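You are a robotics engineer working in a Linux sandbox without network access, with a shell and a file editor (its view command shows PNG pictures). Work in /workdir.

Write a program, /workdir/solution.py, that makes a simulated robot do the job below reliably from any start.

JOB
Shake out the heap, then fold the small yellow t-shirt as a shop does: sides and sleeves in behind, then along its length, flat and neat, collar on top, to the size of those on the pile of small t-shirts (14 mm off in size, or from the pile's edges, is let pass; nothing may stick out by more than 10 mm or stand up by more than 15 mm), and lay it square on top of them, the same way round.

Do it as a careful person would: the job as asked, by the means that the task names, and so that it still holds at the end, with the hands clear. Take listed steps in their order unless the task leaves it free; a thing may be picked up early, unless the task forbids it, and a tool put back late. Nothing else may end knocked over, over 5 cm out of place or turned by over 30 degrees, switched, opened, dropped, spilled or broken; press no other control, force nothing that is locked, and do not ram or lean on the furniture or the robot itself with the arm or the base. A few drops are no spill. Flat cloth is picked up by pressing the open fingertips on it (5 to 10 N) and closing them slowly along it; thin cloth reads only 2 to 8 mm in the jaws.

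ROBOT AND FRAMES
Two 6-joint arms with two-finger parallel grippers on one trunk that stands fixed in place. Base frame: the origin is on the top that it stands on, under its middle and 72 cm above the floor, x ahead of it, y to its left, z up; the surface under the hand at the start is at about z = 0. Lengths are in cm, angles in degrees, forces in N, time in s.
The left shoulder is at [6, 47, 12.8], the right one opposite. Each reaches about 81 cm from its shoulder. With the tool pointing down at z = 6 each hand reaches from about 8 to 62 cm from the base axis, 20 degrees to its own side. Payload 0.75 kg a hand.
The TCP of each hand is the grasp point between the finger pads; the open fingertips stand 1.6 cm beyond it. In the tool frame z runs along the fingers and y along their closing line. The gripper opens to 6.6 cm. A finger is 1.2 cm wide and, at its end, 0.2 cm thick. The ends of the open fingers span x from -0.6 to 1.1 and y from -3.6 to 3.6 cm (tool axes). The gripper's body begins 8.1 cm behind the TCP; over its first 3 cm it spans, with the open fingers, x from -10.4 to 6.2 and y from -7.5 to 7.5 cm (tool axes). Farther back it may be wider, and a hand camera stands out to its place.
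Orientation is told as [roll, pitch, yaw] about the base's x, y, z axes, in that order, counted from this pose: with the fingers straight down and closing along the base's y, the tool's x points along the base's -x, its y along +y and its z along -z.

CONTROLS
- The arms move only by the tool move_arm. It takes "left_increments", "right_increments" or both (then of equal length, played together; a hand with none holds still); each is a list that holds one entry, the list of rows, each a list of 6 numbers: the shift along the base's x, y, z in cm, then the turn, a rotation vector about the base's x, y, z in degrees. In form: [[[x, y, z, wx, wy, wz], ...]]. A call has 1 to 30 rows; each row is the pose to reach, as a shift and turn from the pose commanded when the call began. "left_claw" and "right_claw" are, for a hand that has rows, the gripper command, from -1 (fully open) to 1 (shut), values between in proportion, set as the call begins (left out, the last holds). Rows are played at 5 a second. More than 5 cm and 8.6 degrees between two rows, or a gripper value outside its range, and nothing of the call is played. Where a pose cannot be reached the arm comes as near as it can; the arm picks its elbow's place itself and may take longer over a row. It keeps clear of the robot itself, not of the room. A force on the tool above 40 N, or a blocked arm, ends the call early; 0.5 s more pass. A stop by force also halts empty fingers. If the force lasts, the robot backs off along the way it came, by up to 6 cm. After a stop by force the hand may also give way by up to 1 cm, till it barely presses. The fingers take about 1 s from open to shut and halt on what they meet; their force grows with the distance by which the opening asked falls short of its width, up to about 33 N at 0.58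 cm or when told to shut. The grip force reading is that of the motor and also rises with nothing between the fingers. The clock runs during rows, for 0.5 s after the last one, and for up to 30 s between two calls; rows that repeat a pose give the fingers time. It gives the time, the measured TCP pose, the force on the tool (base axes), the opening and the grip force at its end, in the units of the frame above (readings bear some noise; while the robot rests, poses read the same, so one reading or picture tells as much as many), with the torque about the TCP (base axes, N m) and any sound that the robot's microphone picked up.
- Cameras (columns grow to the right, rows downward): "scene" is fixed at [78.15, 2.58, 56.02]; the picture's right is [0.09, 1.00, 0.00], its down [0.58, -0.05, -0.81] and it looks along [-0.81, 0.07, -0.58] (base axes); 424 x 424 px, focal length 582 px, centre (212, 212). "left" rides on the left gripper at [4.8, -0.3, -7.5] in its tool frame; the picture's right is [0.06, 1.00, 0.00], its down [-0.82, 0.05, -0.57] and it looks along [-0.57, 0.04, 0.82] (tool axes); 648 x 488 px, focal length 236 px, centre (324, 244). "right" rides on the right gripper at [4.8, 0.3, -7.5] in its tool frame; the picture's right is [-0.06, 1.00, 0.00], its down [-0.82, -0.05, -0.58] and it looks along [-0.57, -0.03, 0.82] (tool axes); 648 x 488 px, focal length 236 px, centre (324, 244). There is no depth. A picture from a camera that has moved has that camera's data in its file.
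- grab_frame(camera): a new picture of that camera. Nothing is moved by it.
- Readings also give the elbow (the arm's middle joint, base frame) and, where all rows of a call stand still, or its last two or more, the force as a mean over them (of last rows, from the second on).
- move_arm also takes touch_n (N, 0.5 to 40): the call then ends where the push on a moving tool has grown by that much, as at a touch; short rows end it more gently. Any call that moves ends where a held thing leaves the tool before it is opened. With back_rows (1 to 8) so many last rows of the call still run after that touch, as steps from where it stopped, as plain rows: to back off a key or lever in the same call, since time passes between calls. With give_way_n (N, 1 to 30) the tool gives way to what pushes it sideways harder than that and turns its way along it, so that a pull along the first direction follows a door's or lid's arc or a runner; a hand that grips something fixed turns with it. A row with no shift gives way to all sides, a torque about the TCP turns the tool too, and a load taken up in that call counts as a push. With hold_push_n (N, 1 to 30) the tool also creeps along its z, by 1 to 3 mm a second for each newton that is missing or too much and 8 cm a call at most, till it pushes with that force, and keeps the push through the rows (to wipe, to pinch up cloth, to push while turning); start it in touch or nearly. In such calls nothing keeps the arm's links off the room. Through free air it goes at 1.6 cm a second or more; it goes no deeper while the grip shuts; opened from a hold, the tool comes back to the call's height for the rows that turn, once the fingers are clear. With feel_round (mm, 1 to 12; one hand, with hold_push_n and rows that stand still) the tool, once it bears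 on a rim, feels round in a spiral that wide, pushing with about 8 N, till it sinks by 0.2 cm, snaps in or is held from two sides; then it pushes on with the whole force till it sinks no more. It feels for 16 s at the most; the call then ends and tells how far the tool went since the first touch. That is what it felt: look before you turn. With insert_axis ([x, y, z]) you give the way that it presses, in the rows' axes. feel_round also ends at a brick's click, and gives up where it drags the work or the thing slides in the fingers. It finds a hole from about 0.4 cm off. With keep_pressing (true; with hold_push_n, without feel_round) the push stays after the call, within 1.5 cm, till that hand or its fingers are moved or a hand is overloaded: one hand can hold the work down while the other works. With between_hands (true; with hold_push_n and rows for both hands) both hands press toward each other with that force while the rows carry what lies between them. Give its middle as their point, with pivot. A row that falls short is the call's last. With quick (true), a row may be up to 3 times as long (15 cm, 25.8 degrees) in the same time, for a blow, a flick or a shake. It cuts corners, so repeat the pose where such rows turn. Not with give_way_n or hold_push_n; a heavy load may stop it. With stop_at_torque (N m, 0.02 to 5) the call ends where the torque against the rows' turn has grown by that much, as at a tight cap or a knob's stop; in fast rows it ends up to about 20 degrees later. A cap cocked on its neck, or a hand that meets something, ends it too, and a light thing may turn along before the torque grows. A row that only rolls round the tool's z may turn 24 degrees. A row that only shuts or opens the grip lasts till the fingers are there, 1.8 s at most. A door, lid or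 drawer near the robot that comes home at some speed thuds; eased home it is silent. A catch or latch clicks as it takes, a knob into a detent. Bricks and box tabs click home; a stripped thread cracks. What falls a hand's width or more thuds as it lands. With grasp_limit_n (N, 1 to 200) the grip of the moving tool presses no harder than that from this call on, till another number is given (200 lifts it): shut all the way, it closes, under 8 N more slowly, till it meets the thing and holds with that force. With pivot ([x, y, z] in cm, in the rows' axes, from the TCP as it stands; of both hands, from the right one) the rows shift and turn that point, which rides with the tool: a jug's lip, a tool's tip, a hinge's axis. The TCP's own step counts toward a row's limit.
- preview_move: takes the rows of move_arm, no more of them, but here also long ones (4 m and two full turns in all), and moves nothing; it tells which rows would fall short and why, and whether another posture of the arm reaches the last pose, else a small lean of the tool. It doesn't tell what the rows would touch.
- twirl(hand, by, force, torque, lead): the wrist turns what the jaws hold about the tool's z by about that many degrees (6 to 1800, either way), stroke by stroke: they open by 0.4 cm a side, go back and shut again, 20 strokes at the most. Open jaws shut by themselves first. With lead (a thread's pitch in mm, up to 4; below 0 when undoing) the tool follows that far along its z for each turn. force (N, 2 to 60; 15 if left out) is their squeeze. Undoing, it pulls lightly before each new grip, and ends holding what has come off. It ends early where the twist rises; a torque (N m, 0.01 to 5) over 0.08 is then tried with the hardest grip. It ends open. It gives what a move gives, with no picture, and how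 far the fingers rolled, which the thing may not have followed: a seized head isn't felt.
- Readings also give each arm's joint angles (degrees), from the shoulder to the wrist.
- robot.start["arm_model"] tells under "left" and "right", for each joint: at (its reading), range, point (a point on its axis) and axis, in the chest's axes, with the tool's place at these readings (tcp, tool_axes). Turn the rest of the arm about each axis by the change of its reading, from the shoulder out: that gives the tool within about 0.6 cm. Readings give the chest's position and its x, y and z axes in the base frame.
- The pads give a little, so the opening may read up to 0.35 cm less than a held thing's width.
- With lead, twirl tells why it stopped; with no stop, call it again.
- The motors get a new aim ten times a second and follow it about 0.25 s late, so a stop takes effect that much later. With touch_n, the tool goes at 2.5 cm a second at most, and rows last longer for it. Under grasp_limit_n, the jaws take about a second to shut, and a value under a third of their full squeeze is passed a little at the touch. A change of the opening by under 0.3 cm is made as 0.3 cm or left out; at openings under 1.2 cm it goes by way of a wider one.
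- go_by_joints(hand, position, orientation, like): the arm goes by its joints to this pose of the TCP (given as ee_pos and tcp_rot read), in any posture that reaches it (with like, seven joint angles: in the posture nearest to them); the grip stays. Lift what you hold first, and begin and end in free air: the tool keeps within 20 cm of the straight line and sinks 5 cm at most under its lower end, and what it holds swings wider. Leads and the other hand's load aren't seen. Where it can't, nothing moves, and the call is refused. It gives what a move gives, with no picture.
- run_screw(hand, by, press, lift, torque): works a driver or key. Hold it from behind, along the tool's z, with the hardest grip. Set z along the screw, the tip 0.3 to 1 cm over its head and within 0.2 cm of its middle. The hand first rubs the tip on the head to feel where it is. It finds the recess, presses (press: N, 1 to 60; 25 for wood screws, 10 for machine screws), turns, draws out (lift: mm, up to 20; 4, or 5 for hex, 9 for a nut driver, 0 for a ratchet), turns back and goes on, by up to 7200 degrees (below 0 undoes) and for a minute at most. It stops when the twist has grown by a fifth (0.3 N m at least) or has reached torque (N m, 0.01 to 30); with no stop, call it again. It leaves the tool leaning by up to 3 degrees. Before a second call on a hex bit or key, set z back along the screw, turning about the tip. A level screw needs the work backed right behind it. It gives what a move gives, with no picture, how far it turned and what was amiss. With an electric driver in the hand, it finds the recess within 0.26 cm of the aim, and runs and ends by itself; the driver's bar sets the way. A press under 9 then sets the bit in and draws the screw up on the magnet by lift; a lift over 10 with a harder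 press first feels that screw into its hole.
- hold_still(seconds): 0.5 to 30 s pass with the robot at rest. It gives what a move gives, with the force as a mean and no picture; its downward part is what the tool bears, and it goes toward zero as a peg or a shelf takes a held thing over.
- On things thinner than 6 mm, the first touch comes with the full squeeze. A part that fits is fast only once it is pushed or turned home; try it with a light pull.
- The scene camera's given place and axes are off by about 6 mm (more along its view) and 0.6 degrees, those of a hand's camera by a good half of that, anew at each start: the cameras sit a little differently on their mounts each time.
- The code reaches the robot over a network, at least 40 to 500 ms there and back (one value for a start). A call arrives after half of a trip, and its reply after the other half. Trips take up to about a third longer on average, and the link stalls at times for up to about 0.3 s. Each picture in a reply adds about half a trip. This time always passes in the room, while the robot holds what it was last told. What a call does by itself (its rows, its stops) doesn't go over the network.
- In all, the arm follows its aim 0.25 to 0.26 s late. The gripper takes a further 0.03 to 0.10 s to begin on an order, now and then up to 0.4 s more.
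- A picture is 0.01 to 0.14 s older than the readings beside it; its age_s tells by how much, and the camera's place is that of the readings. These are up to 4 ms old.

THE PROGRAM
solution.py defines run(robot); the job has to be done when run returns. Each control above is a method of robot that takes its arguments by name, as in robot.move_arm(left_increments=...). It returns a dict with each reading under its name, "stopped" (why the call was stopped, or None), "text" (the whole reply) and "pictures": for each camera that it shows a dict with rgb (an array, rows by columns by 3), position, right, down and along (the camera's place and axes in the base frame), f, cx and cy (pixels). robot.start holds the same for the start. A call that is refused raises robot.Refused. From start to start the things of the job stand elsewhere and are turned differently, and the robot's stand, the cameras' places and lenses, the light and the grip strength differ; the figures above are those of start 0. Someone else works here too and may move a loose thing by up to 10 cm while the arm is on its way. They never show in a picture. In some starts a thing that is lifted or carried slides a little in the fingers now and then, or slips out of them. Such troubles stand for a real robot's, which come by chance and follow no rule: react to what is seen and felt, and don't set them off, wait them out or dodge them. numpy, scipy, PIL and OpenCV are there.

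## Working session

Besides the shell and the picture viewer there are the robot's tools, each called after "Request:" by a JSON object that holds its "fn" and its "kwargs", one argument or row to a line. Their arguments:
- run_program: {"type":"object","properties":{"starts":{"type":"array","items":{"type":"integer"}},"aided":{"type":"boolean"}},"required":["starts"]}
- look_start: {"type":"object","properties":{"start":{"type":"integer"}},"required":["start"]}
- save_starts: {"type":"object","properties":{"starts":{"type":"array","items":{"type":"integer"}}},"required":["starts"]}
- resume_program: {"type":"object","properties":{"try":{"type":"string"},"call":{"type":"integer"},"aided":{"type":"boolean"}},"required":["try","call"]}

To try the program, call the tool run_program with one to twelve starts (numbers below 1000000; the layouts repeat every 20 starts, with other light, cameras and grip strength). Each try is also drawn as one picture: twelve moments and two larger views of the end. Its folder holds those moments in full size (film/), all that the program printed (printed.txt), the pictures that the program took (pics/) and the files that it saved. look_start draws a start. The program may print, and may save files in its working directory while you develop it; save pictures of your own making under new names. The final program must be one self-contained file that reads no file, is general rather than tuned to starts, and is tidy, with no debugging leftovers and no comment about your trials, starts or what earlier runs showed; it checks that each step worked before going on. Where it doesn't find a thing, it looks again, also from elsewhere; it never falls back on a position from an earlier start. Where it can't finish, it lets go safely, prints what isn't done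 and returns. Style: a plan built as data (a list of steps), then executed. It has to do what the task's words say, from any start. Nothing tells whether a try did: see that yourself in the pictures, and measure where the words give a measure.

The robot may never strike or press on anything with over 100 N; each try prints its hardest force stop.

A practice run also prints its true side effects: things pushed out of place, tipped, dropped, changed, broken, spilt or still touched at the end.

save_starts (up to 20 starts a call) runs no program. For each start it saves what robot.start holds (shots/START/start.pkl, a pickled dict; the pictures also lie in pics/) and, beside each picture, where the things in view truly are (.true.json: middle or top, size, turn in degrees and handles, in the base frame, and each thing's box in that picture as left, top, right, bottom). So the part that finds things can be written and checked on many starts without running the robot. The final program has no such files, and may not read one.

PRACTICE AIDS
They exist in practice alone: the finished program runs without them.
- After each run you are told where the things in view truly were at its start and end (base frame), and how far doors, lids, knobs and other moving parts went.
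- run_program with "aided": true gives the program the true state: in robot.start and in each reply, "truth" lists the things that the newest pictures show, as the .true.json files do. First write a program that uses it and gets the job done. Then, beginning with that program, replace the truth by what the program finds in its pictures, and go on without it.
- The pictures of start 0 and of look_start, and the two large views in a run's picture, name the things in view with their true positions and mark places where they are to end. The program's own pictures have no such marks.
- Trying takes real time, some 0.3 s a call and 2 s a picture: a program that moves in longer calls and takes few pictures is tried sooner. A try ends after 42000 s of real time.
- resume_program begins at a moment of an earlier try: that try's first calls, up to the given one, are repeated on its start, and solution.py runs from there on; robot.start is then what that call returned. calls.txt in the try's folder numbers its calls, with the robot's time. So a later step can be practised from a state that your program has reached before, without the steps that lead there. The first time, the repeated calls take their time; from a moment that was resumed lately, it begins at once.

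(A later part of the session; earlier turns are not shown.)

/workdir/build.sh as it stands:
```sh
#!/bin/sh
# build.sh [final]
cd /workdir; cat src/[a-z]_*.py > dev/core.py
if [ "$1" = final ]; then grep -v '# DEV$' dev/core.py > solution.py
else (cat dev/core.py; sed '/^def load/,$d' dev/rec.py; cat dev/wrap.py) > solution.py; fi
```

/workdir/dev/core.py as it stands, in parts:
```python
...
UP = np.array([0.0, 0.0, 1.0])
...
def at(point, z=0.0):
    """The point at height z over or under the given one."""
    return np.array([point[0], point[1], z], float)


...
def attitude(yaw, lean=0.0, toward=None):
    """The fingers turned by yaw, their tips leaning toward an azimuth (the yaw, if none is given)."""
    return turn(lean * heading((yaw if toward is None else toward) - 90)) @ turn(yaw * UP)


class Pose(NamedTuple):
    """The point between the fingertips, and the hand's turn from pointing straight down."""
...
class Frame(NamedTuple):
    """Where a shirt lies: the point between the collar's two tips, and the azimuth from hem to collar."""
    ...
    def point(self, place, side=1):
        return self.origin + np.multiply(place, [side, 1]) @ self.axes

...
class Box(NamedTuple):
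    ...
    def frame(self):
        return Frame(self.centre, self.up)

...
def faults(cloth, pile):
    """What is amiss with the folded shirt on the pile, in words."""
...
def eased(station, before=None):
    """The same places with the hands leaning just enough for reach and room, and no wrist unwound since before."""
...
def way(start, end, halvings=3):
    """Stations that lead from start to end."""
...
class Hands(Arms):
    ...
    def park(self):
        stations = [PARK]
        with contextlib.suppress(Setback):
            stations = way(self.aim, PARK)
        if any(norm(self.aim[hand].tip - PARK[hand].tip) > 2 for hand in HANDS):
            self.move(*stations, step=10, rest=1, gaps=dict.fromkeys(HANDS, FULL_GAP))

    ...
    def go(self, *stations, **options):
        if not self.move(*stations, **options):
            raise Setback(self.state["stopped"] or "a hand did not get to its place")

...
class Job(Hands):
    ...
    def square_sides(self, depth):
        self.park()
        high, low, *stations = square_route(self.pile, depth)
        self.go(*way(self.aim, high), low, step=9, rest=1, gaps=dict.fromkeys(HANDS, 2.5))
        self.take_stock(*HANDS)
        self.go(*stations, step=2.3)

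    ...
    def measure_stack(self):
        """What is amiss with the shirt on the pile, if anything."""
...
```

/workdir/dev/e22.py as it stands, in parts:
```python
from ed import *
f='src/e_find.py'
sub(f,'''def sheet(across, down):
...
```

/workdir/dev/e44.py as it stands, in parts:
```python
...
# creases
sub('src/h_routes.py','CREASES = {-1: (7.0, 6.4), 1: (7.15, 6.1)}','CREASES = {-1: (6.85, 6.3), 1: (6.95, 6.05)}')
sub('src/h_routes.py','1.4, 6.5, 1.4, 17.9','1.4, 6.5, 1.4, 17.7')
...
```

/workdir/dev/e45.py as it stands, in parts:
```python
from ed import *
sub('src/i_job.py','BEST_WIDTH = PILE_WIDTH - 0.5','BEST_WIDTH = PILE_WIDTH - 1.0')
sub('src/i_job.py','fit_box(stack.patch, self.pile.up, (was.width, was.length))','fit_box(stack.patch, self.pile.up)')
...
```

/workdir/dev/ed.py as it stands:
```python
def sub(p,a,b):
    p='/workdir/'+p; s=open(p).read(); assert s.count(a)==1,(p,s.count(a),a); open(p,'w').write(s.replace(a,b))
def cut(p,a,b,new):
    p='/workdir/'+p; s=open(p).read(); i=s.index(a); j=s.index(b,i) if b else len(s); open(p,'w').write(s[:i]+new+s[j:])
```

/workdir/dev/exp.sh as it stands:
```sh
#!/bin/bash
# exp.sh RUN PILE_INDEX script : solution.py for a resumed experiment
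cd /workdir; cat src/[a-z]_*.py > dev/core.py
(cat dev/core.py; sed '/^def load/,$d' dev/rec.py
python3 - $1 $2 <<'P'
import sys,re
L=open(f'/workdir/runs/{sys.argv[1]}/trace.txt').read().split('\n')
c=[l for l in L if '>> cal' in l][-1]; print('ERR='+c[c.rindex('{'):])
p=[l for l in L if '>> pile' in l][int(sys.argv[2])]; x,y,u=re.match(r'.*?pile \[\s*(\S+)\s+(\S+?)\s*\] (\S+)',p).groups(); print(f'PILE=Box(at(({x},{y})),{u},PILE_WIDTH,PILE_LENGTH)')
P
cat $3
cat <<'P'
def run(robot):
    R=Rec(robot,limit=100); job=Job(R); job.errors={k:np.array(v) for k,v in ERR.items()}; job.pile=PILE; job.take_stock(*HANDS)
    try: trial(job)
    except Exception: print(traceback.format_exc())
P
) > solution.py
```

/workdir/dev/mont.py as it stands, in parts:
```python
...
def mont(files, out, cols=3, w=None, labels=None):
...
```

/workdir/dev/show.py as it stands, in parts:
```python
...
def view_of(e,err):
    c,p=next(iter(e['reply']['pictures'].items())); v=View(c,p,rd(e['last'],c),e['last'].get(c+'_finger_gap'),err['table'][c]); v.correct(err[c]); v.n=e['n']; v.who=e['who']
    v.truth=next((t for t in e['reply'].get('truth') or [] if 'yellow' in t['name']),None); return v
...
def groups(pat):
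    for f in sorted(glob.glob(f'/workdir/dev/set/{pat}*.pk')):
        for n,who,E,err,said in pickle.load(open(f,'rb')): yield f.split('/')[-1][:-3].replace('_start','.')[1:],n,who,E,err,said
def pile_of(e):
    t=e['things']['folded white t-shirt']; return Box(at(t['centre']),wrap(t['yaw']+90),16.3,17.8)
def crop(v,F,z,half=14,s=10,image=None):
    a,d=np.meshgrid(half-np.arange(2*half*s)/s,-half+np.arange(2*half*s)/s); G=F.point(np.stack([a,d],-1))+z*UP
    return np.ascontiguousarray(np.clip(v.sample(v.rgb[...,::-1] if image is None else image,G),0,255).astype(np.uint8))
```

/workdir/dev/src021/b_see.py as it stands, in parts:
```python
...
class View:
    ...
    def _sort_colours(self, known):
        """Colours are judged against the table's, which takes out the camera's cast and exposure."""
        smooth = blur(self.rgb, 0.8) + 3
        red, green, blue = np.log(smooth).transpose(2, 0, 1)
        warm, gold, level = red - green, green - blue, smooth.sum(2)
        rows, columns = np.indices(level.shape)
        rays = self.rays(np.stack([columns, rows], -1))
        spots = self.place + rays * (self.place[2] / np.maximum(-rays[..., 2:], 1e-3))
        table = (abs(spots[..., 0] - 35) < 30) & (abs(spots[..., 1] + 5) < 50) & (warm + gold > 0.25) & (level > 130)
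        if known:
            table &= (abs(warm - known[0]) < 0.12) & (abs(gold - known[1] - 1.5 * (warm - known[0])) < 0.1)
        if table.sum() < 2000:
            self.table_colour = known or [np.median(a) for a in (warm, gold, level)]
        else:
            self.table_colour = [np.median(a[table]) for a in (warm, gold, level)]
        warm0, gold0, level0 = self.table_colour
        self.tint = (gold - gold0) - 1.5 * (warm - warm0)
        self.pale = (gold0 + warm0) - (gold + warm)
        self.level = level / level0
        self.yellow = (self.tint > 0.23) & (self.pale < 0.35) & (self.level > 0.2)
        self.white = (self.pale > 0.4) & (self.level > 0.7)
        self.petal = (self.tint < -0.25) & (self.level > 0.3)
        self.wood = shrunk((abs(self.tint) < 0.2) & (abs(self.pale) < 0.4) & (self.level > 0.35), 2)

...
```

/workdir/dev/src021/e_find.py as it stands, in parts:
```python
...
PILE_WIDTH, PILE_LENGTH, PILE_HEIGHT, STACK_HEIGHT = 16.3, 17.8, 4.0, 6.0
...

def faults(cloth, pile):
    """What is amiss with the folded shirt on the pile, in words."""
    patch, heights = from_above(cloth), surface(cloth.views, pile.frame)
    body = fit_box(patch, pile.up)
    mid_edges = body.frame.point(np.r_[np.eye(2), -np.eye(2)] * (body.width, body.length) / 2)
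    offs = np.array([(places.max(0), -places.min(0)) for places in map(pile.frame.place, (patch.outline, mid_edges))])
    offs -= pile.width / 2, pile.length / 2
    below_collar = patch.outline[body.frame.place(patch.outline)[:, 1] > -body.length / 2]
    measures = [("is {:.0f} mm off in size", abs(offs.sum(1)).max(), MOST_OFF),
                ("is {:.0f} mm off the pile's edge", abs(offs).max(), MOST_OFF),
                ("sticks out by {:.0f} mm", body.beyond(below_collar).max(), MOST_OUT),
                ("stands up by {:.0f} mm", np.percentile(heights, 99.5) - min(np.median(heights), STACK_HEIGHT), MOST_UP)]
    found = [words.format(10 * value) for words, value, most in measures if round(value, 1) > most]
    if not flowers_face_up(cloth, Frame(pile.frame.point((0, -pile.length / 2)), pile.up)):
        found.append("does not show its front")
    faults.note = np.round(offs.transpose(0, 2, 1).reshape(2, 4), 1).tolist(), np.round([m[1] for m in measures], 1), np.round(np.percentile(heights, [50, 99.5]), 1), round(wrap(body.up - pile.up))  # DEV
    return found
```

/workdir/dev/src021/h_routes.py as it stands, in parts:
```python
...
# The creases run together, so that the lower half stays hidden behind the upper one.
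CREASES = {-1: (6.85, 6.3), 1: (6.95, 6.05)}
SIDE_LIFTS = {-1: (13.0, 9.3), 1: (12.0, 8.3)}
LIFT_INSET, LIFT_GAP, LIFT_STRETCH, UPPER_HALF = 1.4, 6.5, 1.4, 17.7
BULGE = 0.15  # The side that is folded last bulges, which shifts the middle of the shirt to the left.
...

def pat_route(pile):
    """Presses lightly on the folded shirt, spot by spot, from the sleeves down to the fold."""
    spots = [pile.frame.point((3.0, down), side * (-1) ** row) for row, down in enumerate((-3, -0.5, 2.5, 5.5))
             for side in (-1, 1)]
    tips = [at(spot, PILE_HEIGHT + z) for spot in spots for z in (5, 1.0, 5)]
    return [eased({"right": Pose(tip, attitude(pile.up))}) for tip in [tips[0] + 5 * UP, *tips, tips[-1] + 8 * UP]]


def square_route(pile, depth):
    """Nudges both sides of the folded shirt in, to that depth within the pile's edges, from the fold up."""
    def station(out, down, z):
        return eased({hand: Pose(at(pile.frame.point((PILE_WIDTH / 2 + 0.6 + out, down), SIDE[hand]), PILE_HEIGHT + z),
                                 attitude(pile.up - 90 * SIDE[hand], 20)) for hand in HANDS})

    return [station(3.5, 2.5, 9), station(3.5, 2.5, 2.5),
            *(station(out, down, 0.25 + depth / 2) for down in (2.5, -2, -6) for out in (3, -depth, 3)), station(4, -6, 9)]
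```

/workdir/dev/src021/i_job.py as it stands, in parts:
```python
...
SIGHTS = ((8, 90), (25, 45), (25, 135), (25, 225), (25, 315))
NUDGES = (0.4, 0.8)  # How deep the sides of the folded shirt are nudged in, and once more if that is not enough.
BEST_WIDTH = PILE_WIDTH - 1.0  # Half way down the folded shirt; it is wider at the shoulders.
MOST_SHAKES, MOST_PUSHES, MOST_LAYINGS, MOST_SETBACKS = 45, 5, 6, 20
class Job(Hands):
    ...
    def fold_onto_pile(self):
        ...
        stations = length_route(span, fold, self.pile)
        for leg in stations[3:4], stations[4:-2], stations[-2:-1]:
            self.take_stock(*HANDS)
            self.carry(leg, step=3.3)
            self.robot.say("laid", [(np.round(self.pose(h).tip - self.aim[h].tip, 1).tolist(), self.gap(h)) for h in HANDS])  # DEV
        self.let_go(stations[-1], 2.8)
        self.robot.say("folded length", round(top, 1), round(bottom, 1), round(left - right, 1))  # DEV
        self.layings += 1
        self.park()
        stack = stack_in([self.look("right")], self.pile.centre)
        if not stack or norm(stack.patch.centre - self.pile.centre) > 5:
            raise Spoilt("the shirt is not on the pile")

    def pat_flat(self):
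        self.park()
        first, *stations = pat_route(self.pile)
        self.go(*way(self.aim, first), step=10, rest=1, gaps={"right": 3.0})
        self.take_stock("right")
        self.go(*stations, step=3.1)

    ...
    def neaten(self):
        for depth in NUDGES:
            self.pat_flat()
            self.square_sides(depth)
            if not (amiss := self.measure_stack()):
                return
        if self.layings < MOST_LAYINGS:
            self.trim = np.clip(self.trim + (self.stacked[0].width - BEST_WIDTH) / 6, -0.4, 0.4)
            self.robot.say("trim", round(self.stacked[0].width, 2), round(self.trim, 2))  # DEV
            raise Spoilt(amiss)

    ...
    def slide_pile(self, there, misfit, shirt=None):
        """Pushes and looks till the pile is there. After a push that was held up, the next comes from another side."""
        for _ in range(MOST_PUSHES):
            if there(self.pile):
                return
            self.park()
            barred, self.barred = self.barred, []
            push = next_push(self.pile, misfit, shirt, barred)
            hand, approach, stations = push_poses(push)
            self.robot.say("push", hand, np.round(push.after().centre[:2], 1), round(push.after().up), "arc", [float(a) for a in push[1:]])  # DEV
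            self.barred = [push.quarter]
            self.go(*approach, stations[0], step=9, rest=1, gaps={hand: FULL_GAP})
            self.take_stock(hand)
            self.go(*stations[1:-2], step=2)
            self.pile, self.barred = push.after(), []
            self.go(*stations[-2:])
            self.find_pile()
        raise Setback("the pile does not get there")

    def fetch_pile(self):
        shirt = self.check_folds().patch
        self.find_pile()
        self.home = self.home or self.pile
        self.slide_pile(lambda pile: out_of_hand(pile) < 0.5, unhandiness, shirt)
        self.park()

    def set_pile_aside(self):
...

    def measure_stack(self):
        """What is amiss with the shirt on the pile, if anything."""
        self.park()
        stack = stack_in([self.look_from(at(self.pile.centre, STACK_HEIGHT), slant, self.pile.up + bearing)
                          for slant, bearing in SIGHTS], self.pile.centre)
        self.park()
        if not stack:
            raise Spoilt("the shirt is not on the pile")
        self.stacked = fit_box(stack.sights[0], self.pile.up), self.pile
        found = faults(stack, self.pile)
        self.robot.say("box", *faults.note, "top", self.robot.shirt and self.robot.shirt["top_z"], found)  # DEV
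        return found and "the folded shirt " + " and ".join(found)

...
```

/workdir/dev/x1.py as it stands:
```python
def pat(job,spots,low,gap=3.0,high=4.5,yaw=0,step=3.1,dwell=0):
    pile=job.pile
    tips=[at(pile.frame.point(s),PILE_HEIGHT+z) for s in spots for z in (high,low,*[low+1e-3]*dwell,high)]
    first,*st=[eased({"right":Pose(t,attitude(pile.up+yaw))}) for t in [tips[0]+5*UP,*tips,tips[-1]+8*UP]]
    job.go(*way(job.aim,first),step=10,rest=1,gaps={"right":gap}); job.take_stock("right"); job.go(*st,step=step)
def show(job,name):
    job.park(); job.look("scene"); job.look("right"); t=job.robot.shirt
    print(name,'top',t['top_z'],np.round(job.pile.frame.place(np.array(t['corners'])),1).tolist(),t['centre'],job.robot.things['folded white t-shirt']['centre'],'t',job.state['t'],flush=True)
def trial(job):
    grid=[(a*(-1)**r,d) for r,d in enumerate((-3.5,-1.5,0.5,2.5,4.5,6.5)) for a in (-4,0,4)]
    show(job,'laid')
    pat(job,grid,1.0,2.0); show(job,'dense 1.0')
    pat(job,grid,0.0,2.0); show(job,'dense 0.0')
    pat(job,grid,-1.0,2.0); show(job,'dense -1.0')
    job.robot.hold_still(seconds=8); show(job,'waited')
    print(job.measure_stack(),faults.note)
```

Request:
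{"fn": "resume_program", "kwargs": {
  "try": "021_start203",
  "call": 119,
  "aided": true
}}

```text
start 203: the program ran to its end; ended at 336 s after 40 calls; force stops 0; side effects: nieta pile was pushed out of place; picture: runs/022_start203/film.png
truly, at the start (base frame, cm): small yellow t-shirt middle [35.6, 7.0, 2.1], its own corners (two of the hem, then the upper outer ends) [[40.4, -1.7, 0.2], [41.1, 3.5, 2.2], [46.6, 12.5, 0.3], [25.6, 7.3, 0.1]], the middle of its top edge [41.7, 13.8, 0.8], 27% lying open; folded white t-shirt middle [28.0, -32.2, 3.0], turned -97.0 degrees; folded pink t-shirt middle [28.3, -32.5, 1.0], turned -99.0 degrees; top towel arm middle [71.7, 31.3, 35.0], turned to 12.0 degrees (shut 0.0, open 122.0)
truly, at the end (base frame, cm): small yellow t-shirt middle [29.1, -14.8, 5.2], its own corners (two of the hem, then the upper outer ends) [[35.2, -9.8, 4.7], [34.7, -18.1, 4.6], [33.9, -16.9, 4.9], [31.1, -12.2, 5.2]], the middle of its top edge [38.0, -10.7, 4.3], 30% lying open; folded white t-shirt middle [31.2, -15.3, 3.0], turned -77.0 degrees; folded pink t-shirt middle [31.4, -15.6, 1.0], turned -78.0 degrees
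truly, parts that move: top towel arm turns from 0 (shut) to 122 (open) degrees: 12 at the start, 12 to 12 on the way, 12 at the end; lowest towel arm turns from 0 (shut) to 122 (open) degrees: 42 at the start, 42 to 42 on the way, 42 at the end; second towel arm turns from 0 (shut) to 122 (open) degrees: 77 at the start, 77 to 77 on the way, 77 at the end
laid top 8.7 [[8.7, -6.3], [5.9, 9.2], [-7.1, 7.3], [-5.8, -7.2]] [29.7, -15.5, 5.9] [31.0, -15.5, 3.0] t 221.4
dense 1.0 top 7.6 [[9.1, -6.4], [6.1, 9.4], [-7.2, 7.7], [-5.8, -7.6]] [29.8, -15.4, 5.5] [31.0, -15.5, 3.0] t 251.1
dense 0.0 top 7.2 [[9.4, -6.7], [6.4, 9.5], [-7.4, 8.2], [-5.5, -8.2]] [29.9, -15.2, 5.3] [31.1, -15.4, 3.0] t 280.9
dense -1.0 top 6.9 [[9.7, -6.3], [7.3, 10.1], [-6.7, 9.2], [-5.4, -7.3]] [29.1, -14.8, 5.2] [31.2, -15.3, 3.0] t 310.7
waited top 6.9 [[9.7, -6.3], [7.3, 10.1], [-6.7, 9.2], [-5.4, -7.3]] [29.1, -14.8, 5.2] [31.2, -15.3, 3.0] t 310.7
the folded shirt is 18 mm off in size and is 17 mm off the pile's edge ([[1.7, -1.1, 1.3, 0.5], [0.8, -1.3, 1.0, -0.7]], array([1.8, 1.7, 0.5, 0.8]), array([6.1, 6.8]), 3)
```

```bash
cd /workdir; python3 - <<'E'
s=open('dev/x1.py').read(); open('dev/x0.py','w').write(s[:s.index('def trial')])
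E
cat dev/x0.py > dev/x2.py; cat >> dev/x2.py <<'E'
def trial(job):
    grid=[(a*(-1)**r,d) for r,d in enumerate((-3,-0.5,2.5,5.5)) for a in (-3,3)]
    pat(job,grid,0.0,3.0); show(job,'sparse 0.0')
    print(job.measure_stack(),faults.note)
    grid=[(a*(-1)**r,d) for r,d in enumerate((-1.8,1,4)) for a in (-4,0,4)]
    pat(job,grid,0.0,2.0); show(job,'between 0.0')
    print(job.measure_stack(),faults.note)
    job.square_sides(0.4); show(job,'squared')
    print(job.measure_stack(),faults.note)
E
dev/exp.sh 021_start203 3 dev/x2.py; grep -A1 'trial/pat/go {}' runs/022_start203/trace.txt | grep right | cut -c1-120
```

```text
      right 30 [32.97, -16.79, 10.4] [-0.3, -0.4, 11.7] F [9.0, 9.3, -1.9] gap 1.94 0.1
      right 30 [28.53, -15.94, 8.7] [-0.4, -0.3, 11.8] F [-0.9, -1.5, 2.8] gap 1.94 0.1
      right 30 [23.89, -12.89, 8.68] [-0.2, -0.7, 11.8] F [0.9, 1.7, -5.8] gap 1.94 0.1
      right 16 [25.74, -20.73, 18.63] [0.1, -1.0, 11.8] F [0.6, 0.7, -4.9] gap 1.94 0.0
      right 30 [32.94, -17.49, 10.22] [-0.5, -0.2, 11.6] F [7.8, 9.7, -0.8] gap 1.97 0.0
      right 30 [28.64, -16.48, 8.13] [-0.6, -0.3, 11.9] F [0.5, 1.2, 2.8] gap 1.97 0.1
      right 30 [24.11, -13.38, 8.14] [-0.4, -0.5, 11.6] F [1.3, 0.7, -6.3] gap 1.97 0.1
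      right 16 [25.98, -21.19, 18.4] [-0.1, -0.8, 11.9] F [0.6, 2.0, -5.7] gap 1.97 0.0
      right 30 [33.06, -17.48, 9.96] [-0.4, -0.7, 11.6] F [8.2, 9.2, -2.7] gap 2.0 0.0
      right 30 [28.44, -16.67, 7.18] [-0.7, -0.3, 11.8] F [0.5, 0.2, 4.6] gap 2.0 0.1
      right 30 [23.53, -13.47, 7.57] [-0.4, -0.8, 11.9] F [1.3, 3.2, -5.3] gap 2.0 0.0
      right 16 [25.57, -21.37, 18.36] [-0.2, -0.9, 11.7] F [1.4, 1.3, -5.6] gap 2.0 0.1
```

Request:
{"fn": "resume_program", "kwargs": {
  "try": "021_start203",
  "call": 119,
  "aided": true
}}

```text
start 203: the program ran to its end; ended at 310 s after 50 calls; force stops 0; side effects: nieta pile was pushed out of place; picture: runs/023_start203/film.png
truly, at the start (base frame, cm): small yellow t-shirt middle [35.6, 7.0, 2.1], its own corners (two of the hem, then the upper outer ends) [[40.4, -1.7, 0.2], [41.1, 3.5, 2.2], [46.6, 12.5, 0.3], [25.6, 7.3, 0.1]], the middle of its top edge [41.7, 13.8, 0.8], 27% lying open; folded white t-shirt middle [28.0, -32.2, 3.0], turned -97.0 degrees; folded pink t-shirt middle [28.3, -32.5, 1.0], turned -99.0 degrees; top towel arm middle [71.7, 31.3, 35.0], turned to 12.0 degrees (shut 0.0, open 122.0)
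truly, at the end (base frame, cm): small yellow t-shirt middle [29.8, -15.2, 5.3], its own corners (two of the hem, then the upper outer ends) [[35.8, -10.4, 4.9], [35.4, -18.3, 4.7], [34.6, -17.1, 4.9], [31.9, -12.5, 5.3]], the middle of its top edge [38.5, -10.9, 4.3], 29% lying open; folded white t-shirt middle [31.1, -15.4, 3.0], turned -77.0 degrees; folded pink t-shirt middle [31.3, -15.7, 1.0], turned -78.0 degrees
truly, parts that move: top towel arm turns from 0 (shut) to 122 (open) degrees: 12 at the start, 12 to 12 on the way, 12 at the end
sparse 0.0 top 7.5 [[9.2, -6.4], [6.2, 9.5], [-7.2, 7.8], [-5.7, -7.7]] [29.8, -15.3, 5.4] [31.0, -15.5, 3.0] t 236.6
[] ([[1.0, -0.6, 0.5, 0.9], [-0.1, -0.9, 0.2, -0.4]], array([1.3, 1. , 0.5, 1.4]), array([6.5, 7.4]), 5)
between 0.0 top 7.3 [[9.4, -6.5], [6.4, 9.4], [-7.2, 7.9], [-5.6, -7.9]] [29.8, -15.2, 5.3] [31.1, -15.4, 3.0] t 269.2
the folded shirt is 15 mm off in size ([[1.1, -0.6, 0.5, 1.0], [0.1, -0.9, 0.2, -0.2]], array([1.5, 1.1, 0.5, 1.2]), array([6.4, 7.2]), 5)
squared top 7.3 [[9.4, -6.5], [6.4, 9.4], [-7.2, 7.9], [-5.6, -7.9]] [29.8, -15.2, 5.3] [31.1, -15.4, 3.0] t 294.6
[] ([[1.1, -0.5, 0.4, 1.0], [0.1, -1.0, 0.2, -0.2]], array([1.4, 1.1, 0.5, 1.2]), array([6.4, 7.2]), 5)
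```

```bash
cd /workdir; grep -n 'UPPER_HALF =\|^CREASES' dev/src020/*.py dev/src015/*.py; cat > dev/t78.py <<'E'
import re,glob,ast,sys,numpy as np
R=[]
for f in sorted(glob.glob(f'/workdir/runs/{sys.argv[1]}*/trace.txt')):
    e=None
    for l in open(f):
        if '>> edges' in l: e=np.array(ast.literal_eval(l[l.index('[['):l.index(']]')+2]))
        if '>> box' in l and e is not None:
            b=np.array(ast.literal_eval(l[l.index('[['):l.index(']]')+2])); print(f.split('/')[-2],e[0],e[1],np.round(e[1]-e[0],1),b[0],b[1]); R.append(np.r_[e[0],e[1],e[1]-e[0],b[0],b[1]]); e=None
R=np.array(R); print(np.round(R.mean(0),2)); print(np.round(R.std(0),2))
E
python3 dev/t78.py 021
```

```text
dev/src020/h_routes.py:26:CREASES = {-1: (7.0, 6.4), 1: (7.15, 6.1)}
dev/src020/h_routes.py:28:LIFT_INSET, LIFT_GAP, LIFT_STRETCH, UPPER_HALF = 1.4, 6.5, 1.4, 17.9
dev/src015/h_routes.py:22:CREASES = {-1: (6.9, 6.2), 1: (7.1, 5.9)}
dev/src015/h_routes.py:24:LIFT_INSET, LIFT_GAP, LIFT_STRETCH, UPPER_HALF = 1.3, 6.5, 1.2, 18.5
021_start202 [-8.1 -8.  -7.8 -8.2 -8.3] [8.3 8.2 7.7 7.7 7.9] [16.4 16.2 15.5 15.9 16.2] [-0.3  0.2  0.4  0.3] [-0.6 -0.2  0.1 -0.6]
021_start203 [-7.6 -7.7 -7.7 -7.5 -7.4] [7.9 7.7 7.4 7.3 7.7] [15.5 15.4 15.1 14.8 15.1] [ 0.7 -0.7  0.4  0.4] [-0.3 -0.9  0.  -0.6]
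021_start204 [-7.7 -7.7 -7.8 -8.2 -8.8] [7.9 7.8 7.5 8.1 8.5] [15.6 15.5 15.3 16.3 17.3] [-0.3  0.6  0.2  0.6] [-1.2  0.2 -0.1 -0.1]
021_start206 [-7.9 -7.8 -7.8 -7.9 -7.9] [7.9 7.7 7.6 7.7 7.8] [15.8 15.5 15.4 15.6 15.7] [ 0.8 -0.8  0.2  0.6] [ 0.1 -0.9 -0.2 -0.1]
021_start207 [ -8.7 -10.1  -8.   -7.8  -7.5] [7.9 7.8 7.6 7.6 7.4] [16.6 17.9 15.6 15.4 14.9] [ 0.9 -0.3  0.   0.8] [ 0.3 -0.5 -0.4 -0.4]
021_start208 [-8.1 -8.  -8.  -7.6 -7.4] [8.2 8.  7.8 7.5 7.2] [16.3 16.  15.8 15.1 14.6] [1.  0.8 0.2 0.5] [ 0.1  0.4 -0.2 -0.4]
021_start208 [-7.2 -7.6 -7.9 -7.9 -7.7] [7.8 7.7 7.5 7.4 7.6] [15.  15.3 15.4 15.3 15.3] [ 0.3 -0.3  0.7  0.5] [-0.3 -0.8  0.3 -0.5]
021_start211 [-8.2 -8.1 -8.  -7.8 -7.5] [8.1 7.9 8.  8.4 8.7] [16.3 16.  16.  16.2 16.2] [0.3 0.2 0.5 0.3] [-0.1 -0.1  0.2 -0.3]
021_start213 [-7.9 -7.8 -7.8 -7.9 -8.1] [7.8 7.9 7.7 7.9 8. ] [15.7 15.7 15.5 15.8 16.1] [-0.1  0.7  0.1  0.4] [-0.9  0.4 -0.1 -0.4]
021_start215 [-7.9 -7.9 -7.9 -7.7 -7.6] [8.  7.7 7.8 7.6 7.4] [15.9 15.6 15.7 15.3 15. ] [ 0.5  1.  -0.1  0.5] [-0.5  0.6 -0.3 -0.5]
021_start215 [-7.7 -7.8 -7.6 -7.7 -7.6] [7.8 7.6 7.5 7.5 7.8] [15.5 15.4 15.1 15.2 15.4] [ 0.7  1.3 -0.1  0.8] [-0.9  0.4 -0.3 -0.1]
021_start215 [-7.7 -7.8 -7.7 -7.6 -7.9] [7.9 7.9 7.7 7.4 7.9] [15.6 15.7 15.4 15.  15.8] [0.2 0.7 0.3 0.1] [-1.   0.2 -0.1 -0.8]
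021_start216 [-8.  -8.  -8.  -8.3 -8.4] [8.3 8.2 7.9 8.  8.1] [16.3 16.2 15.9 16.3 16.5] [0.2 0.8 0.4 0.1] [-0.4  0.3  0.1 -0.6]
021_start218 [-7.8 -7.9 -7.9 -7.7 -7.6] [8.2 8.1 7.7 7.7 8.1] [16.  16.  15.6 15.4 15.7] [0.1 0.3 0.2 0.6] [-0.3 -0.3 -0.1  0.1]
021_start219 [-7.9 -7.8 -7.7 -7.7 -7.7] [7.8 7.7 7.7 7.8 8.5] [15.7 15.5 15.4 15.5 16.2] [ 1.1 -0.  -0.1  0.9] [-0.1 -0.2 -0.5  0. ]
021_start219 [-6.9 -7.3 -7.5 -7.6 -7.5] [7.5 7.4 7.3 7.8 8.2] [14.4 14.7 14.8 15.4 15.7] [ 0.1 -0.2 -0.2  0.7] [-0.5 -0.6 -0.4 -0. ]
[-7.83 -7.96 -7.82 -7.82 -7.81  7.96  7.83  7.65  7.71  7.93 15.79 15.79
 15.47 15.53 15.73  0.39  0.27  0.19  0.51 -0.41 -0.13 -0.12 -0.33]
[0.39 0.58 0.15 0.23 0.39 0.21 0.21 0.18 0.28 0.41 0.54 0.66 0.3  0.44
 0.66 0.43 0.6  0.24 0.23 0.42 0.49 0.22 0.26]
```

```bash
cd /workdir/dev; export OMP_NUM_THREADS=1; cat > t79.py <<'E'
from show import *
ims=[];labs=[]
for name,n,who,E,err,said in groups(sys.argv[1]):
    if 'neaten/measure' in who:
        P=pile_of(E[-1]); v=view_of(E[1],err); w=view_of(E[4],err)
        for u in (v,w):
            im=crop(u,Frame(P.frame.point((0,-7)),P.up),4.3,10,20)[100:300]
            ims.append(cv2.copyMakeBorder(im,0,0,0,0,0)); labs.append(name)
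rows=[np.hstack(ims[i:i+4]) for i in range(0,len(ims)//4*4,4)][:8]
cv2.imwrite('/workdir/view/a.jpg',np.vstack(rows))
E
python3 t79.py 021
```

```text
(no output)
```

View /workdir/view/a.jpg

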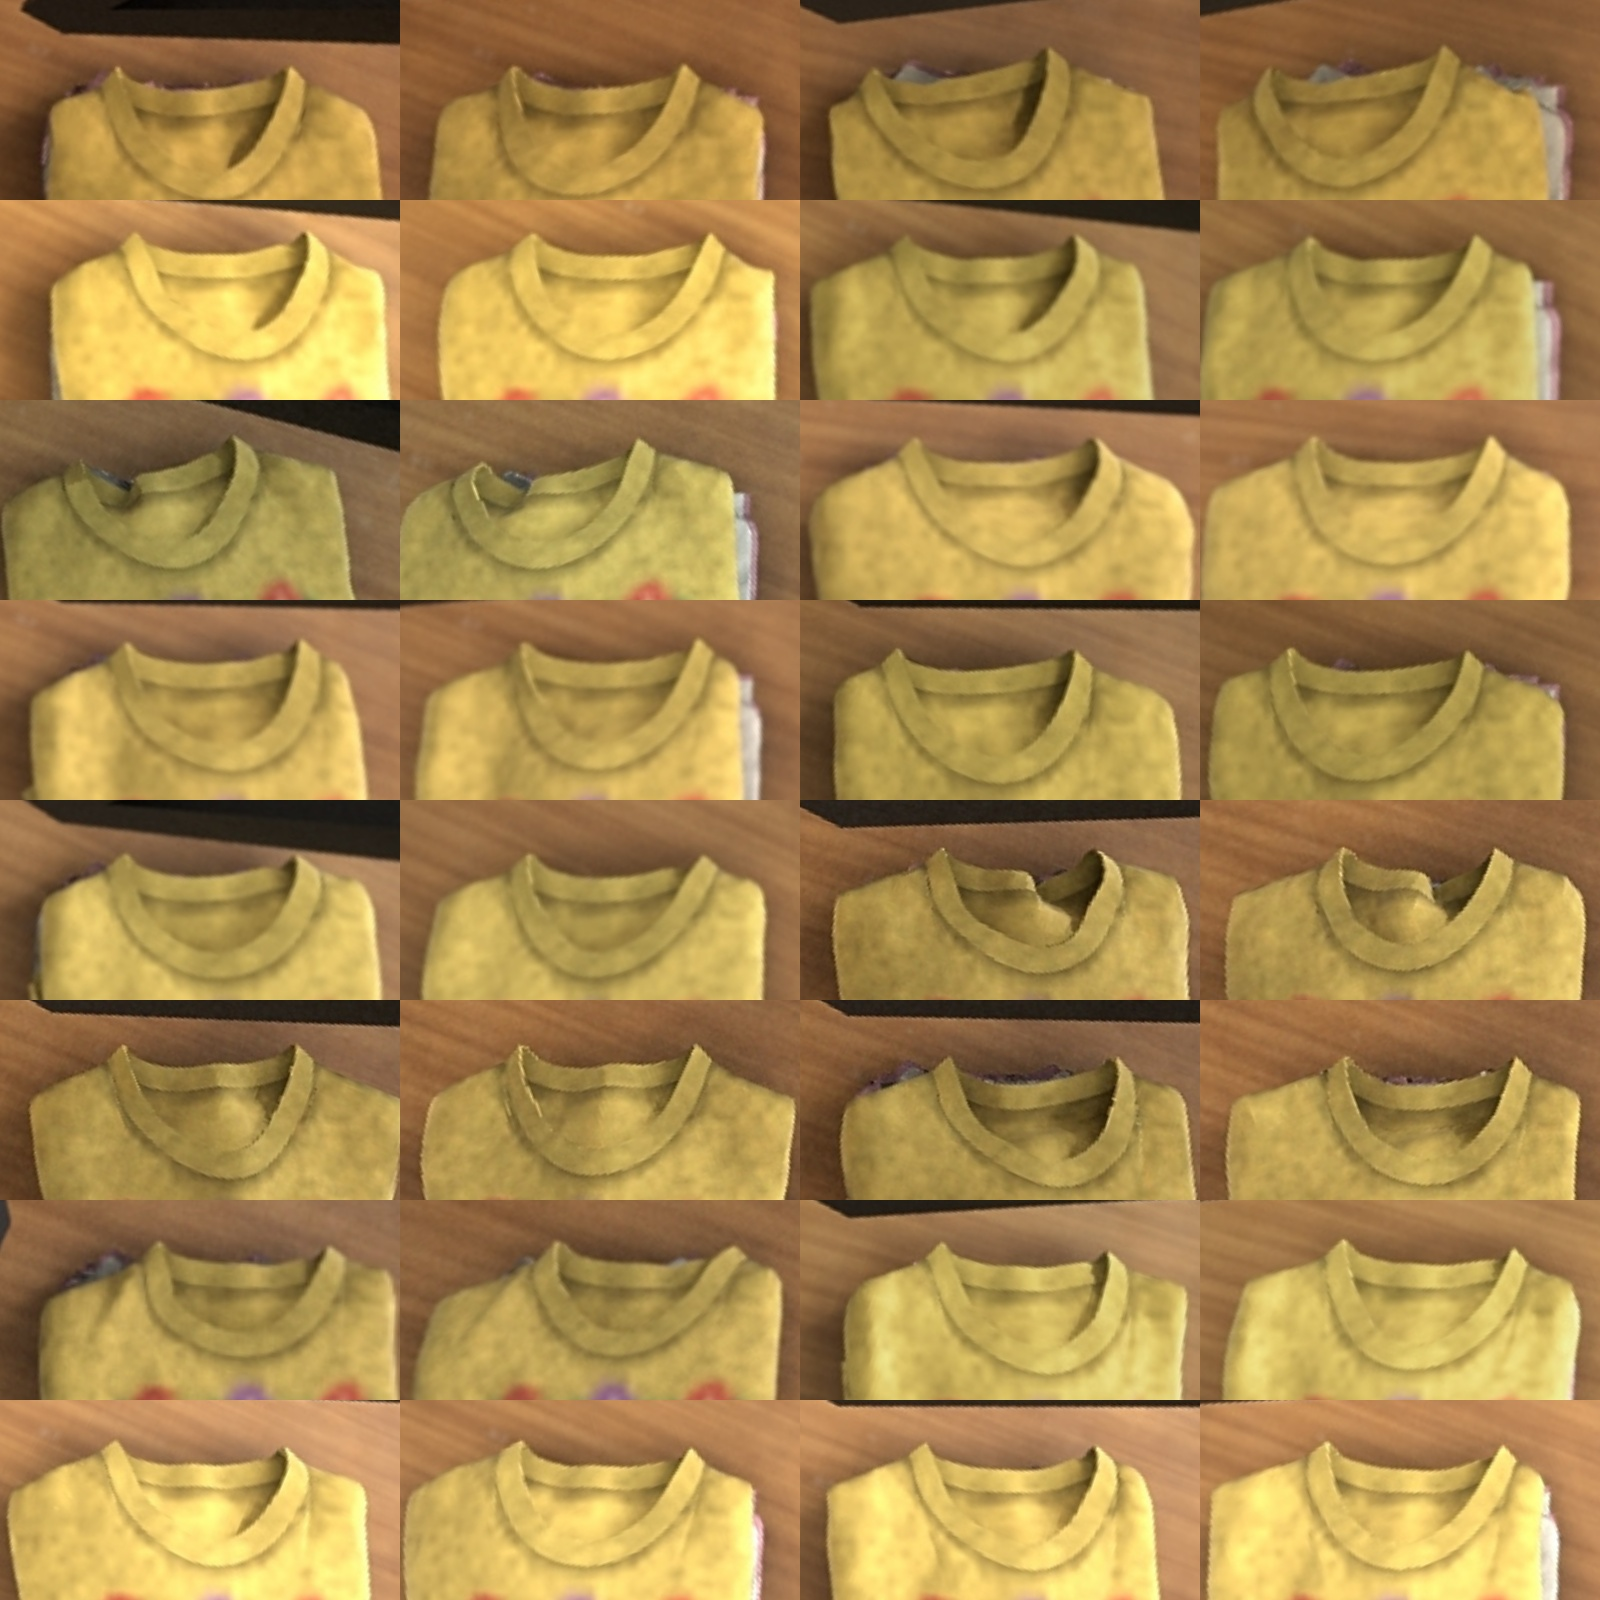

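```bash
cd /workdir; cat > dev/e46.py <<'E'
from ed import *
sub('src/b_see.py','''        self.yellow = (self.tint > 0.23) & (self.pale < 0.35) & (self.level > 0.2)
        self.white = (self.pale > 0.4) & (self.level > 0.7)
''','''        glaring = smooth[..., 1] > 240  # Overexposed cloth looks paler than it is.
        self.yellow = (self.tint > 0.23) & (self.pale < np.where(glaring, 0.6, 0.35)) & (self.level > 0.2)
        self.white = (self.pale > 0.4) & (self.level > 0.7) & ~self.yellow
''')
sub('src/i_job.py','''            if there(self.pile):
                return
            self.park()
''','''            self.park()
            if there(self.pile):
                return
''')
sub('src/i_job.py','''unhandiness, shirt)
        self.park()
''','''unhandiness, shirt)
''')
cut('src/h_routes.py','def pat_route','def square_route','''def pat_route(pile, height):
    """Presses on the folded shirt, spot by spot from the sleeves down to the fold, aiming at that height over the pile."""
    spots = [pile.frame.point((3.7 + down / 6, down), side * (-1) ** row)
             for row, down in enumerate((-3, -1, 1.2, 3.5, 6)) for side in (-1, 0, 1)]
    tips = [at(spot, PILE_HEIGHT + z) for spot in spots for z in (4.5, height, 4.5)]
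    return [eased({"right": Pose(tip, attitude(pile.up))}) for tip in [tips[0] + 5 * UP, *tips, tips[-1] + 8 * UP]]


''')
sub('src/i_job.py','''    def pat_flat(self):
        self.park()
        first, *stations = pat_route(self.pile)
        self.go(*way(self.aim, first), step=10, rest=1, gaps={"right": 3.0})''','''    def pat_flat(self, height):
        self.park()
        first, *stations = pat_route(self.pile, height)
        self.go(*way(self.aim, first), step=10, rest=1, gaps={"right": 2.0})''')
sub('src/i_job.py','''        for depth in NUDGES:
            self.pat_flat()
            self.square_sides(depth)
            if not (amiss := self.measure_stack()):
                return
''','''        for height, depth in TOUCH_UPS:
            self.pat_flat(height)
            self.square_sides(depth)
            if not (amiss := self.measure_stack(spare=0.1)):
                return
''')
sub('src/i_job.py','''NUDGES = (0.4, 0.8)  # How deep the sides of the folded shirt are nudged in, and once more if that is not enough.
''','''# How low the folded shirt is patted and how deep its sides are nudged in, and once more if that is not enough.
TOUCH_UPS = ((0.3, 0.4), (0.1, 0.8))
''')
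sub('src/i_job.py','def measure_stack(self):','def measure_stack(self, spare=0.0):')
sub('src/i_job.py','faults(stack, self.pile)','faults(stack, self.pile, spare)')
sub('src/e_find.py','''def faults(cloth, pile):
    """What is amiss with the folded shirt on the pile, in words."""''','''def faults(cloth, pile, spare):
    """What is amiss with the folded shirt on the pile, or has less than that to spare, in words."""''')
sub('src/e_find.py','round(value, 1) > most','round(value + spare, 1) > most')
sub('src/h_routes.py','1.4, 6.5, 1.4, 17.7','1.4, 6.5, 1.4, 17.5')
sub('src/h_routes.py','{-1: (6.85, 6.3), 1: (6.95, 6.05)}','{-1: (6.75, 6.25), 1: (6.82, 6.0)}')
E
cd dev; python3 e46.py; cd ..; cat dev/x0.py > dev/x3.py; cat >> dev/x3.py <<'E'
def trial(job):
    job.pat_flat(0.3); show(job,'fan 0.3')
    print(job.measure_stack(),faults.note)
E
dev/exp.sh 021_start203 3 dev/x3.py
cd dev; cat > t80.py <<'E'
from show import *
import collections
ims=[];labs=[]
for name,n,who,E,err,said in groups('02[01]'):
    for e in E[:2]:
        v=view_of(e,err); old=(v.tint>.23)&(v.pale<.35)&(v.level>.2); new=v.yellow&~old
        if new.sum()>60:
            im=v.rgb[...,::-1].copy(); im[new]=(255,0,0); ims.append((new.sum(),cv2.resize(im,(324,244)),f'{name}#{v.n} {new.sum()}'))
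print(len(ims),collections.Counter(i[2].split('#')[0] for i in ims))
ims=sorted(ims,key=lambda i:-i[0])[::max(1,len(ims)//24)][:24]
mont([i[1] for i in ims],'/workdir/view/a.jpg',6,320,[i[2] for i in ims])
E
OMP_NUM_THREADS=1 python3 t80.py
```

```text
70 Counter({'20.182': 30, '21.219': 15, '21.204': 8, '20.197': 4, '21.218': 4, '20.186': 3, '21.206': 2, '20.190': 1, '21.203': 1, '21.208': 1, '21.215': 1})
```

Request:
{"fn": "resume_program", "kwargs": {
  "try": "021_start203",
  "call": 119,
  "aided": true
}}

```text
start 203: the program ran to its end; ended at 262 s after 18 calls; force stops 0; side effects: nieta pile was pushed out of place; picture: runs/024_start203/film.png
truly, at the start (base frame, cm): small yellow t-shirt middle [35.6, 7.0, 2.1], its own corners (two of the hem, then the upper outer ends) [[40.4, -1.7, 0.2], [41.1, 3.5, 2.2], [46.6, 12.5, 0.3], [25.6, 7.3, 0.1]], the middle of its top edge [41.7, 13.8, 0.8], 27% lying open; folded white t-shirt middle [28.0, -32.2, 3.0], turned -97.0 degrees; folded pink t-shirt middle [28.3, -32.5, 1.0], turned -99.0 degrees; top towel arm middle [71.7, 31.3, 35.0], turned to 12.0 degrees (shut 0.0, open 122.0)
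truly, at the end (base frame, cm): small yellow t-shirt middle [29.8, -15.3, 5.4], its own corners (two of the hem, then the upper outer ends) [[35.7, -10.8, 5.0], [35.4, -18.5, 4.7], [34.6, -17.1, 5.0], [31.9, -12.6, 5.4]], the middle of its top edge [38.5, -11.2, 4.3], 29% lying open; folded white t-shirt middle [31.0, -15.5, 3.0], turned -77.0 degrees; folded pink t-shirt middle [31.3, -15.7, 1.0], turned -78.0 degrees
truly, parts that move: top towel arm turns from 0 (shut) to 122 (open) degrees: 12 at the start, 12 to 12 on the way, 12 at the end
fan 0.3 top 7.5 [[9.2, -6.5], [6.2, 9.5], [-7.3, 7.8], [-5.7, -7.8]] [29.8, -15.3, 5.4] [31.0, -15.5, 3.0] t 245.8
[] ([[0.9, -0.4, 0.5, 0.9], [-0.1, -0.9, 0.2, -0.3]], array([1.4, 0.9, 0.4, 1.3]), array([6.5, 7.3]), 5)
```

View /workdir/view/a.jpg

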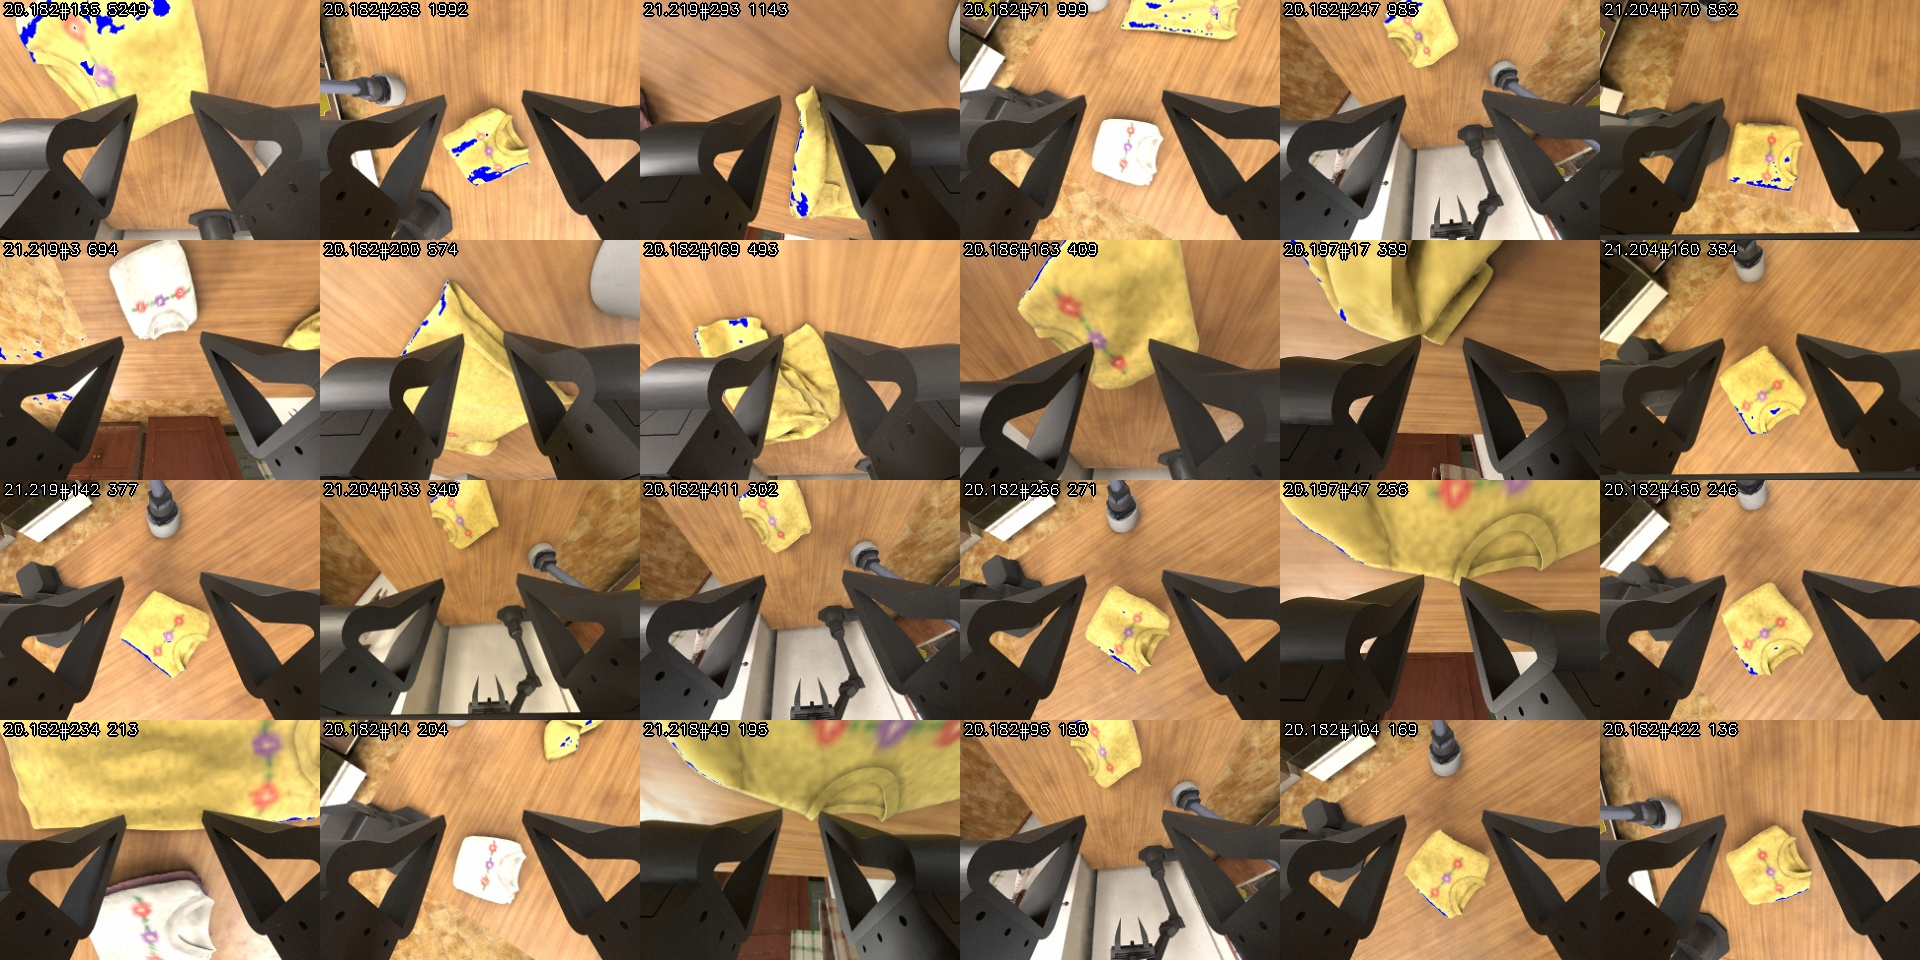

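```bash
cd /workdir; cat > dev/e47.py <<'E'
from ed import *
sub('src/i_job.py','((0.3, 0.4), (0.1, 0.8))','((0.15, 0.4), (0.0, 0.8))')
sub('src/h_routes.py','1.4, 6.5, 1.4, 17.5','1.4, 6.5, 1.4, 17.4')
E
cd dev; python3 e47.py; cd ..; grep -n 'TOUCH_UPS\|UPPER_HALF =\|^CREASES\|glaring' src/*.py | cut -c1-170; dev/dry.sh 220 221 225 229 | cut -c1-420
```

```text
src/b_see.py:70:        glaring = smooth[..., 1] > 240  # Overexposed cloth looks paler than it is.
src/b_see.py:71:        self.yellow = (self.tint > 0.23) & (self.pale < np.where(glaring, 0.6, 0.35)) & (self.level > 0.2)
src/h_routes.py:26:CREASES = {-1: (6.75, 6.25), 1: (6.82, 6.0)}
src/h_routes.py:28:LIFT_INSET, LIFT_GAP, LIFT_STRETCH, UPPER_HALF = 1.4, 6.5, 1.4, 17.4
src/i_job.py:11:TOUCH_UPS = ((0.15, 0.4), (0.0, 0.8))
src/i_job.py:274:        for height, depth in TOUCH_UPS:
== 220 facing None [30.  6.  0.] 90;facing None [30.  0.  0.] 90;did hem;facing True [30.  6.  0.] 90;did hem;folded -1;folded 1;push right [ 29.3 -15.8] 18 arc [1.0, 11.25, 40.0, 0.0];pinched [0.4, 0.4] {'left': (np.float64(-78.16470329289689), 20),;folded length 0.1 34.7 13.9;push right [ 29.  -26.8] -22 arc [3.0, 11.25, -40.0, 0.0];
== 221 facing None [30.  6.  0.] 110;facing None [36.  0.  0.] 90;did hem;facing False [30.  6.  0.] 110;did swap;did hem;folded -1;folded 1;push right [ 29.6 -17.7] 23 arc [1.0, 25.0, 40.0, -8.0];pinched [0.4, 0.4] {'left': (np.float64(-77.90799744865643), 30),;folded length 0.0 34.7 13.9;push right [ 29.9 -42.4] -7 arc [3.0, 25.0, -30.0, -8.0];
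== 225 facing None [30.  6.  0.] 90;facing None [36. 12.  0.] 90;did hem;facing True [30.  6.  0.] 90;did hem;folded -1;folded 1;push right [ 24.5 -20.1] 22 arc [1.0, 10.0, -10.0, 0.0];push right [ 29.1 -18.3] 22 arc [0.0, 5.0, 0.0, 0.0];pinched [0.4, 0.4] {'left': (np.float64(-77.83113700974044), 30),;folded length 0.1 34.7 13.8;push right [ 24.5 -20.1] 22 arc [2.0, 5.0, 0.0, 0.0];push right [ 29. -29.] 32 arc [3.0,
== 229 facing None [30.  6.  0.] 110;facing None [36.  6.  0.] 110;did hem;facing True [30.  6.  0.] 110;did hem;folded -1;folded 1;push right [ 33.3 -14.1] 13 arc [1.0, 11.25, 50.0, 0.0];pinched [0.4, 0.4] {'left': (np.float64(-77.45601506704543), 20),;folded length 0.0 34.7 14.0;push left [ 33.9 -16.6] 14 arc [3.0, 2.5, 0.0, 0.0];push right [ 31.5 -26. ] -27 arc [3.0, 10.0, -40.0, -8.0];
Not done: the folded shirt is 23 mm off in size and is 27 mm off the pile's edge
220 t 256 off [ 2.  -1.1  2. ]
Not done: the folded shirt is 26 mm off in size and is 26 mm off the pile's edge
221 t 281 off [ 2.3 -1.   2. ]
Not done: the folded shirt is 26 mm off in size and is 25 mm off the pile's edge
225 t 276 off [2.1 0.6 2. ]
Not done: the folded shirt is 23 mm off in size and is 28 mm off the pile's edge
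229 t 270 off [ 1.9 -1.1  2. ]
```

```bash
cd /workdir; ./build.sh; rm -rf dev/src025; cp -r src dev/src025; tail -8 solution.py
```

```text
run_job=run
def run(robot):
    R=Rec(robot,limit=220)
    try: run_job(R)
    except TimeoutError: R.say('timeout')
    except Exception: R.say('crash',traceback.format_exc())
```

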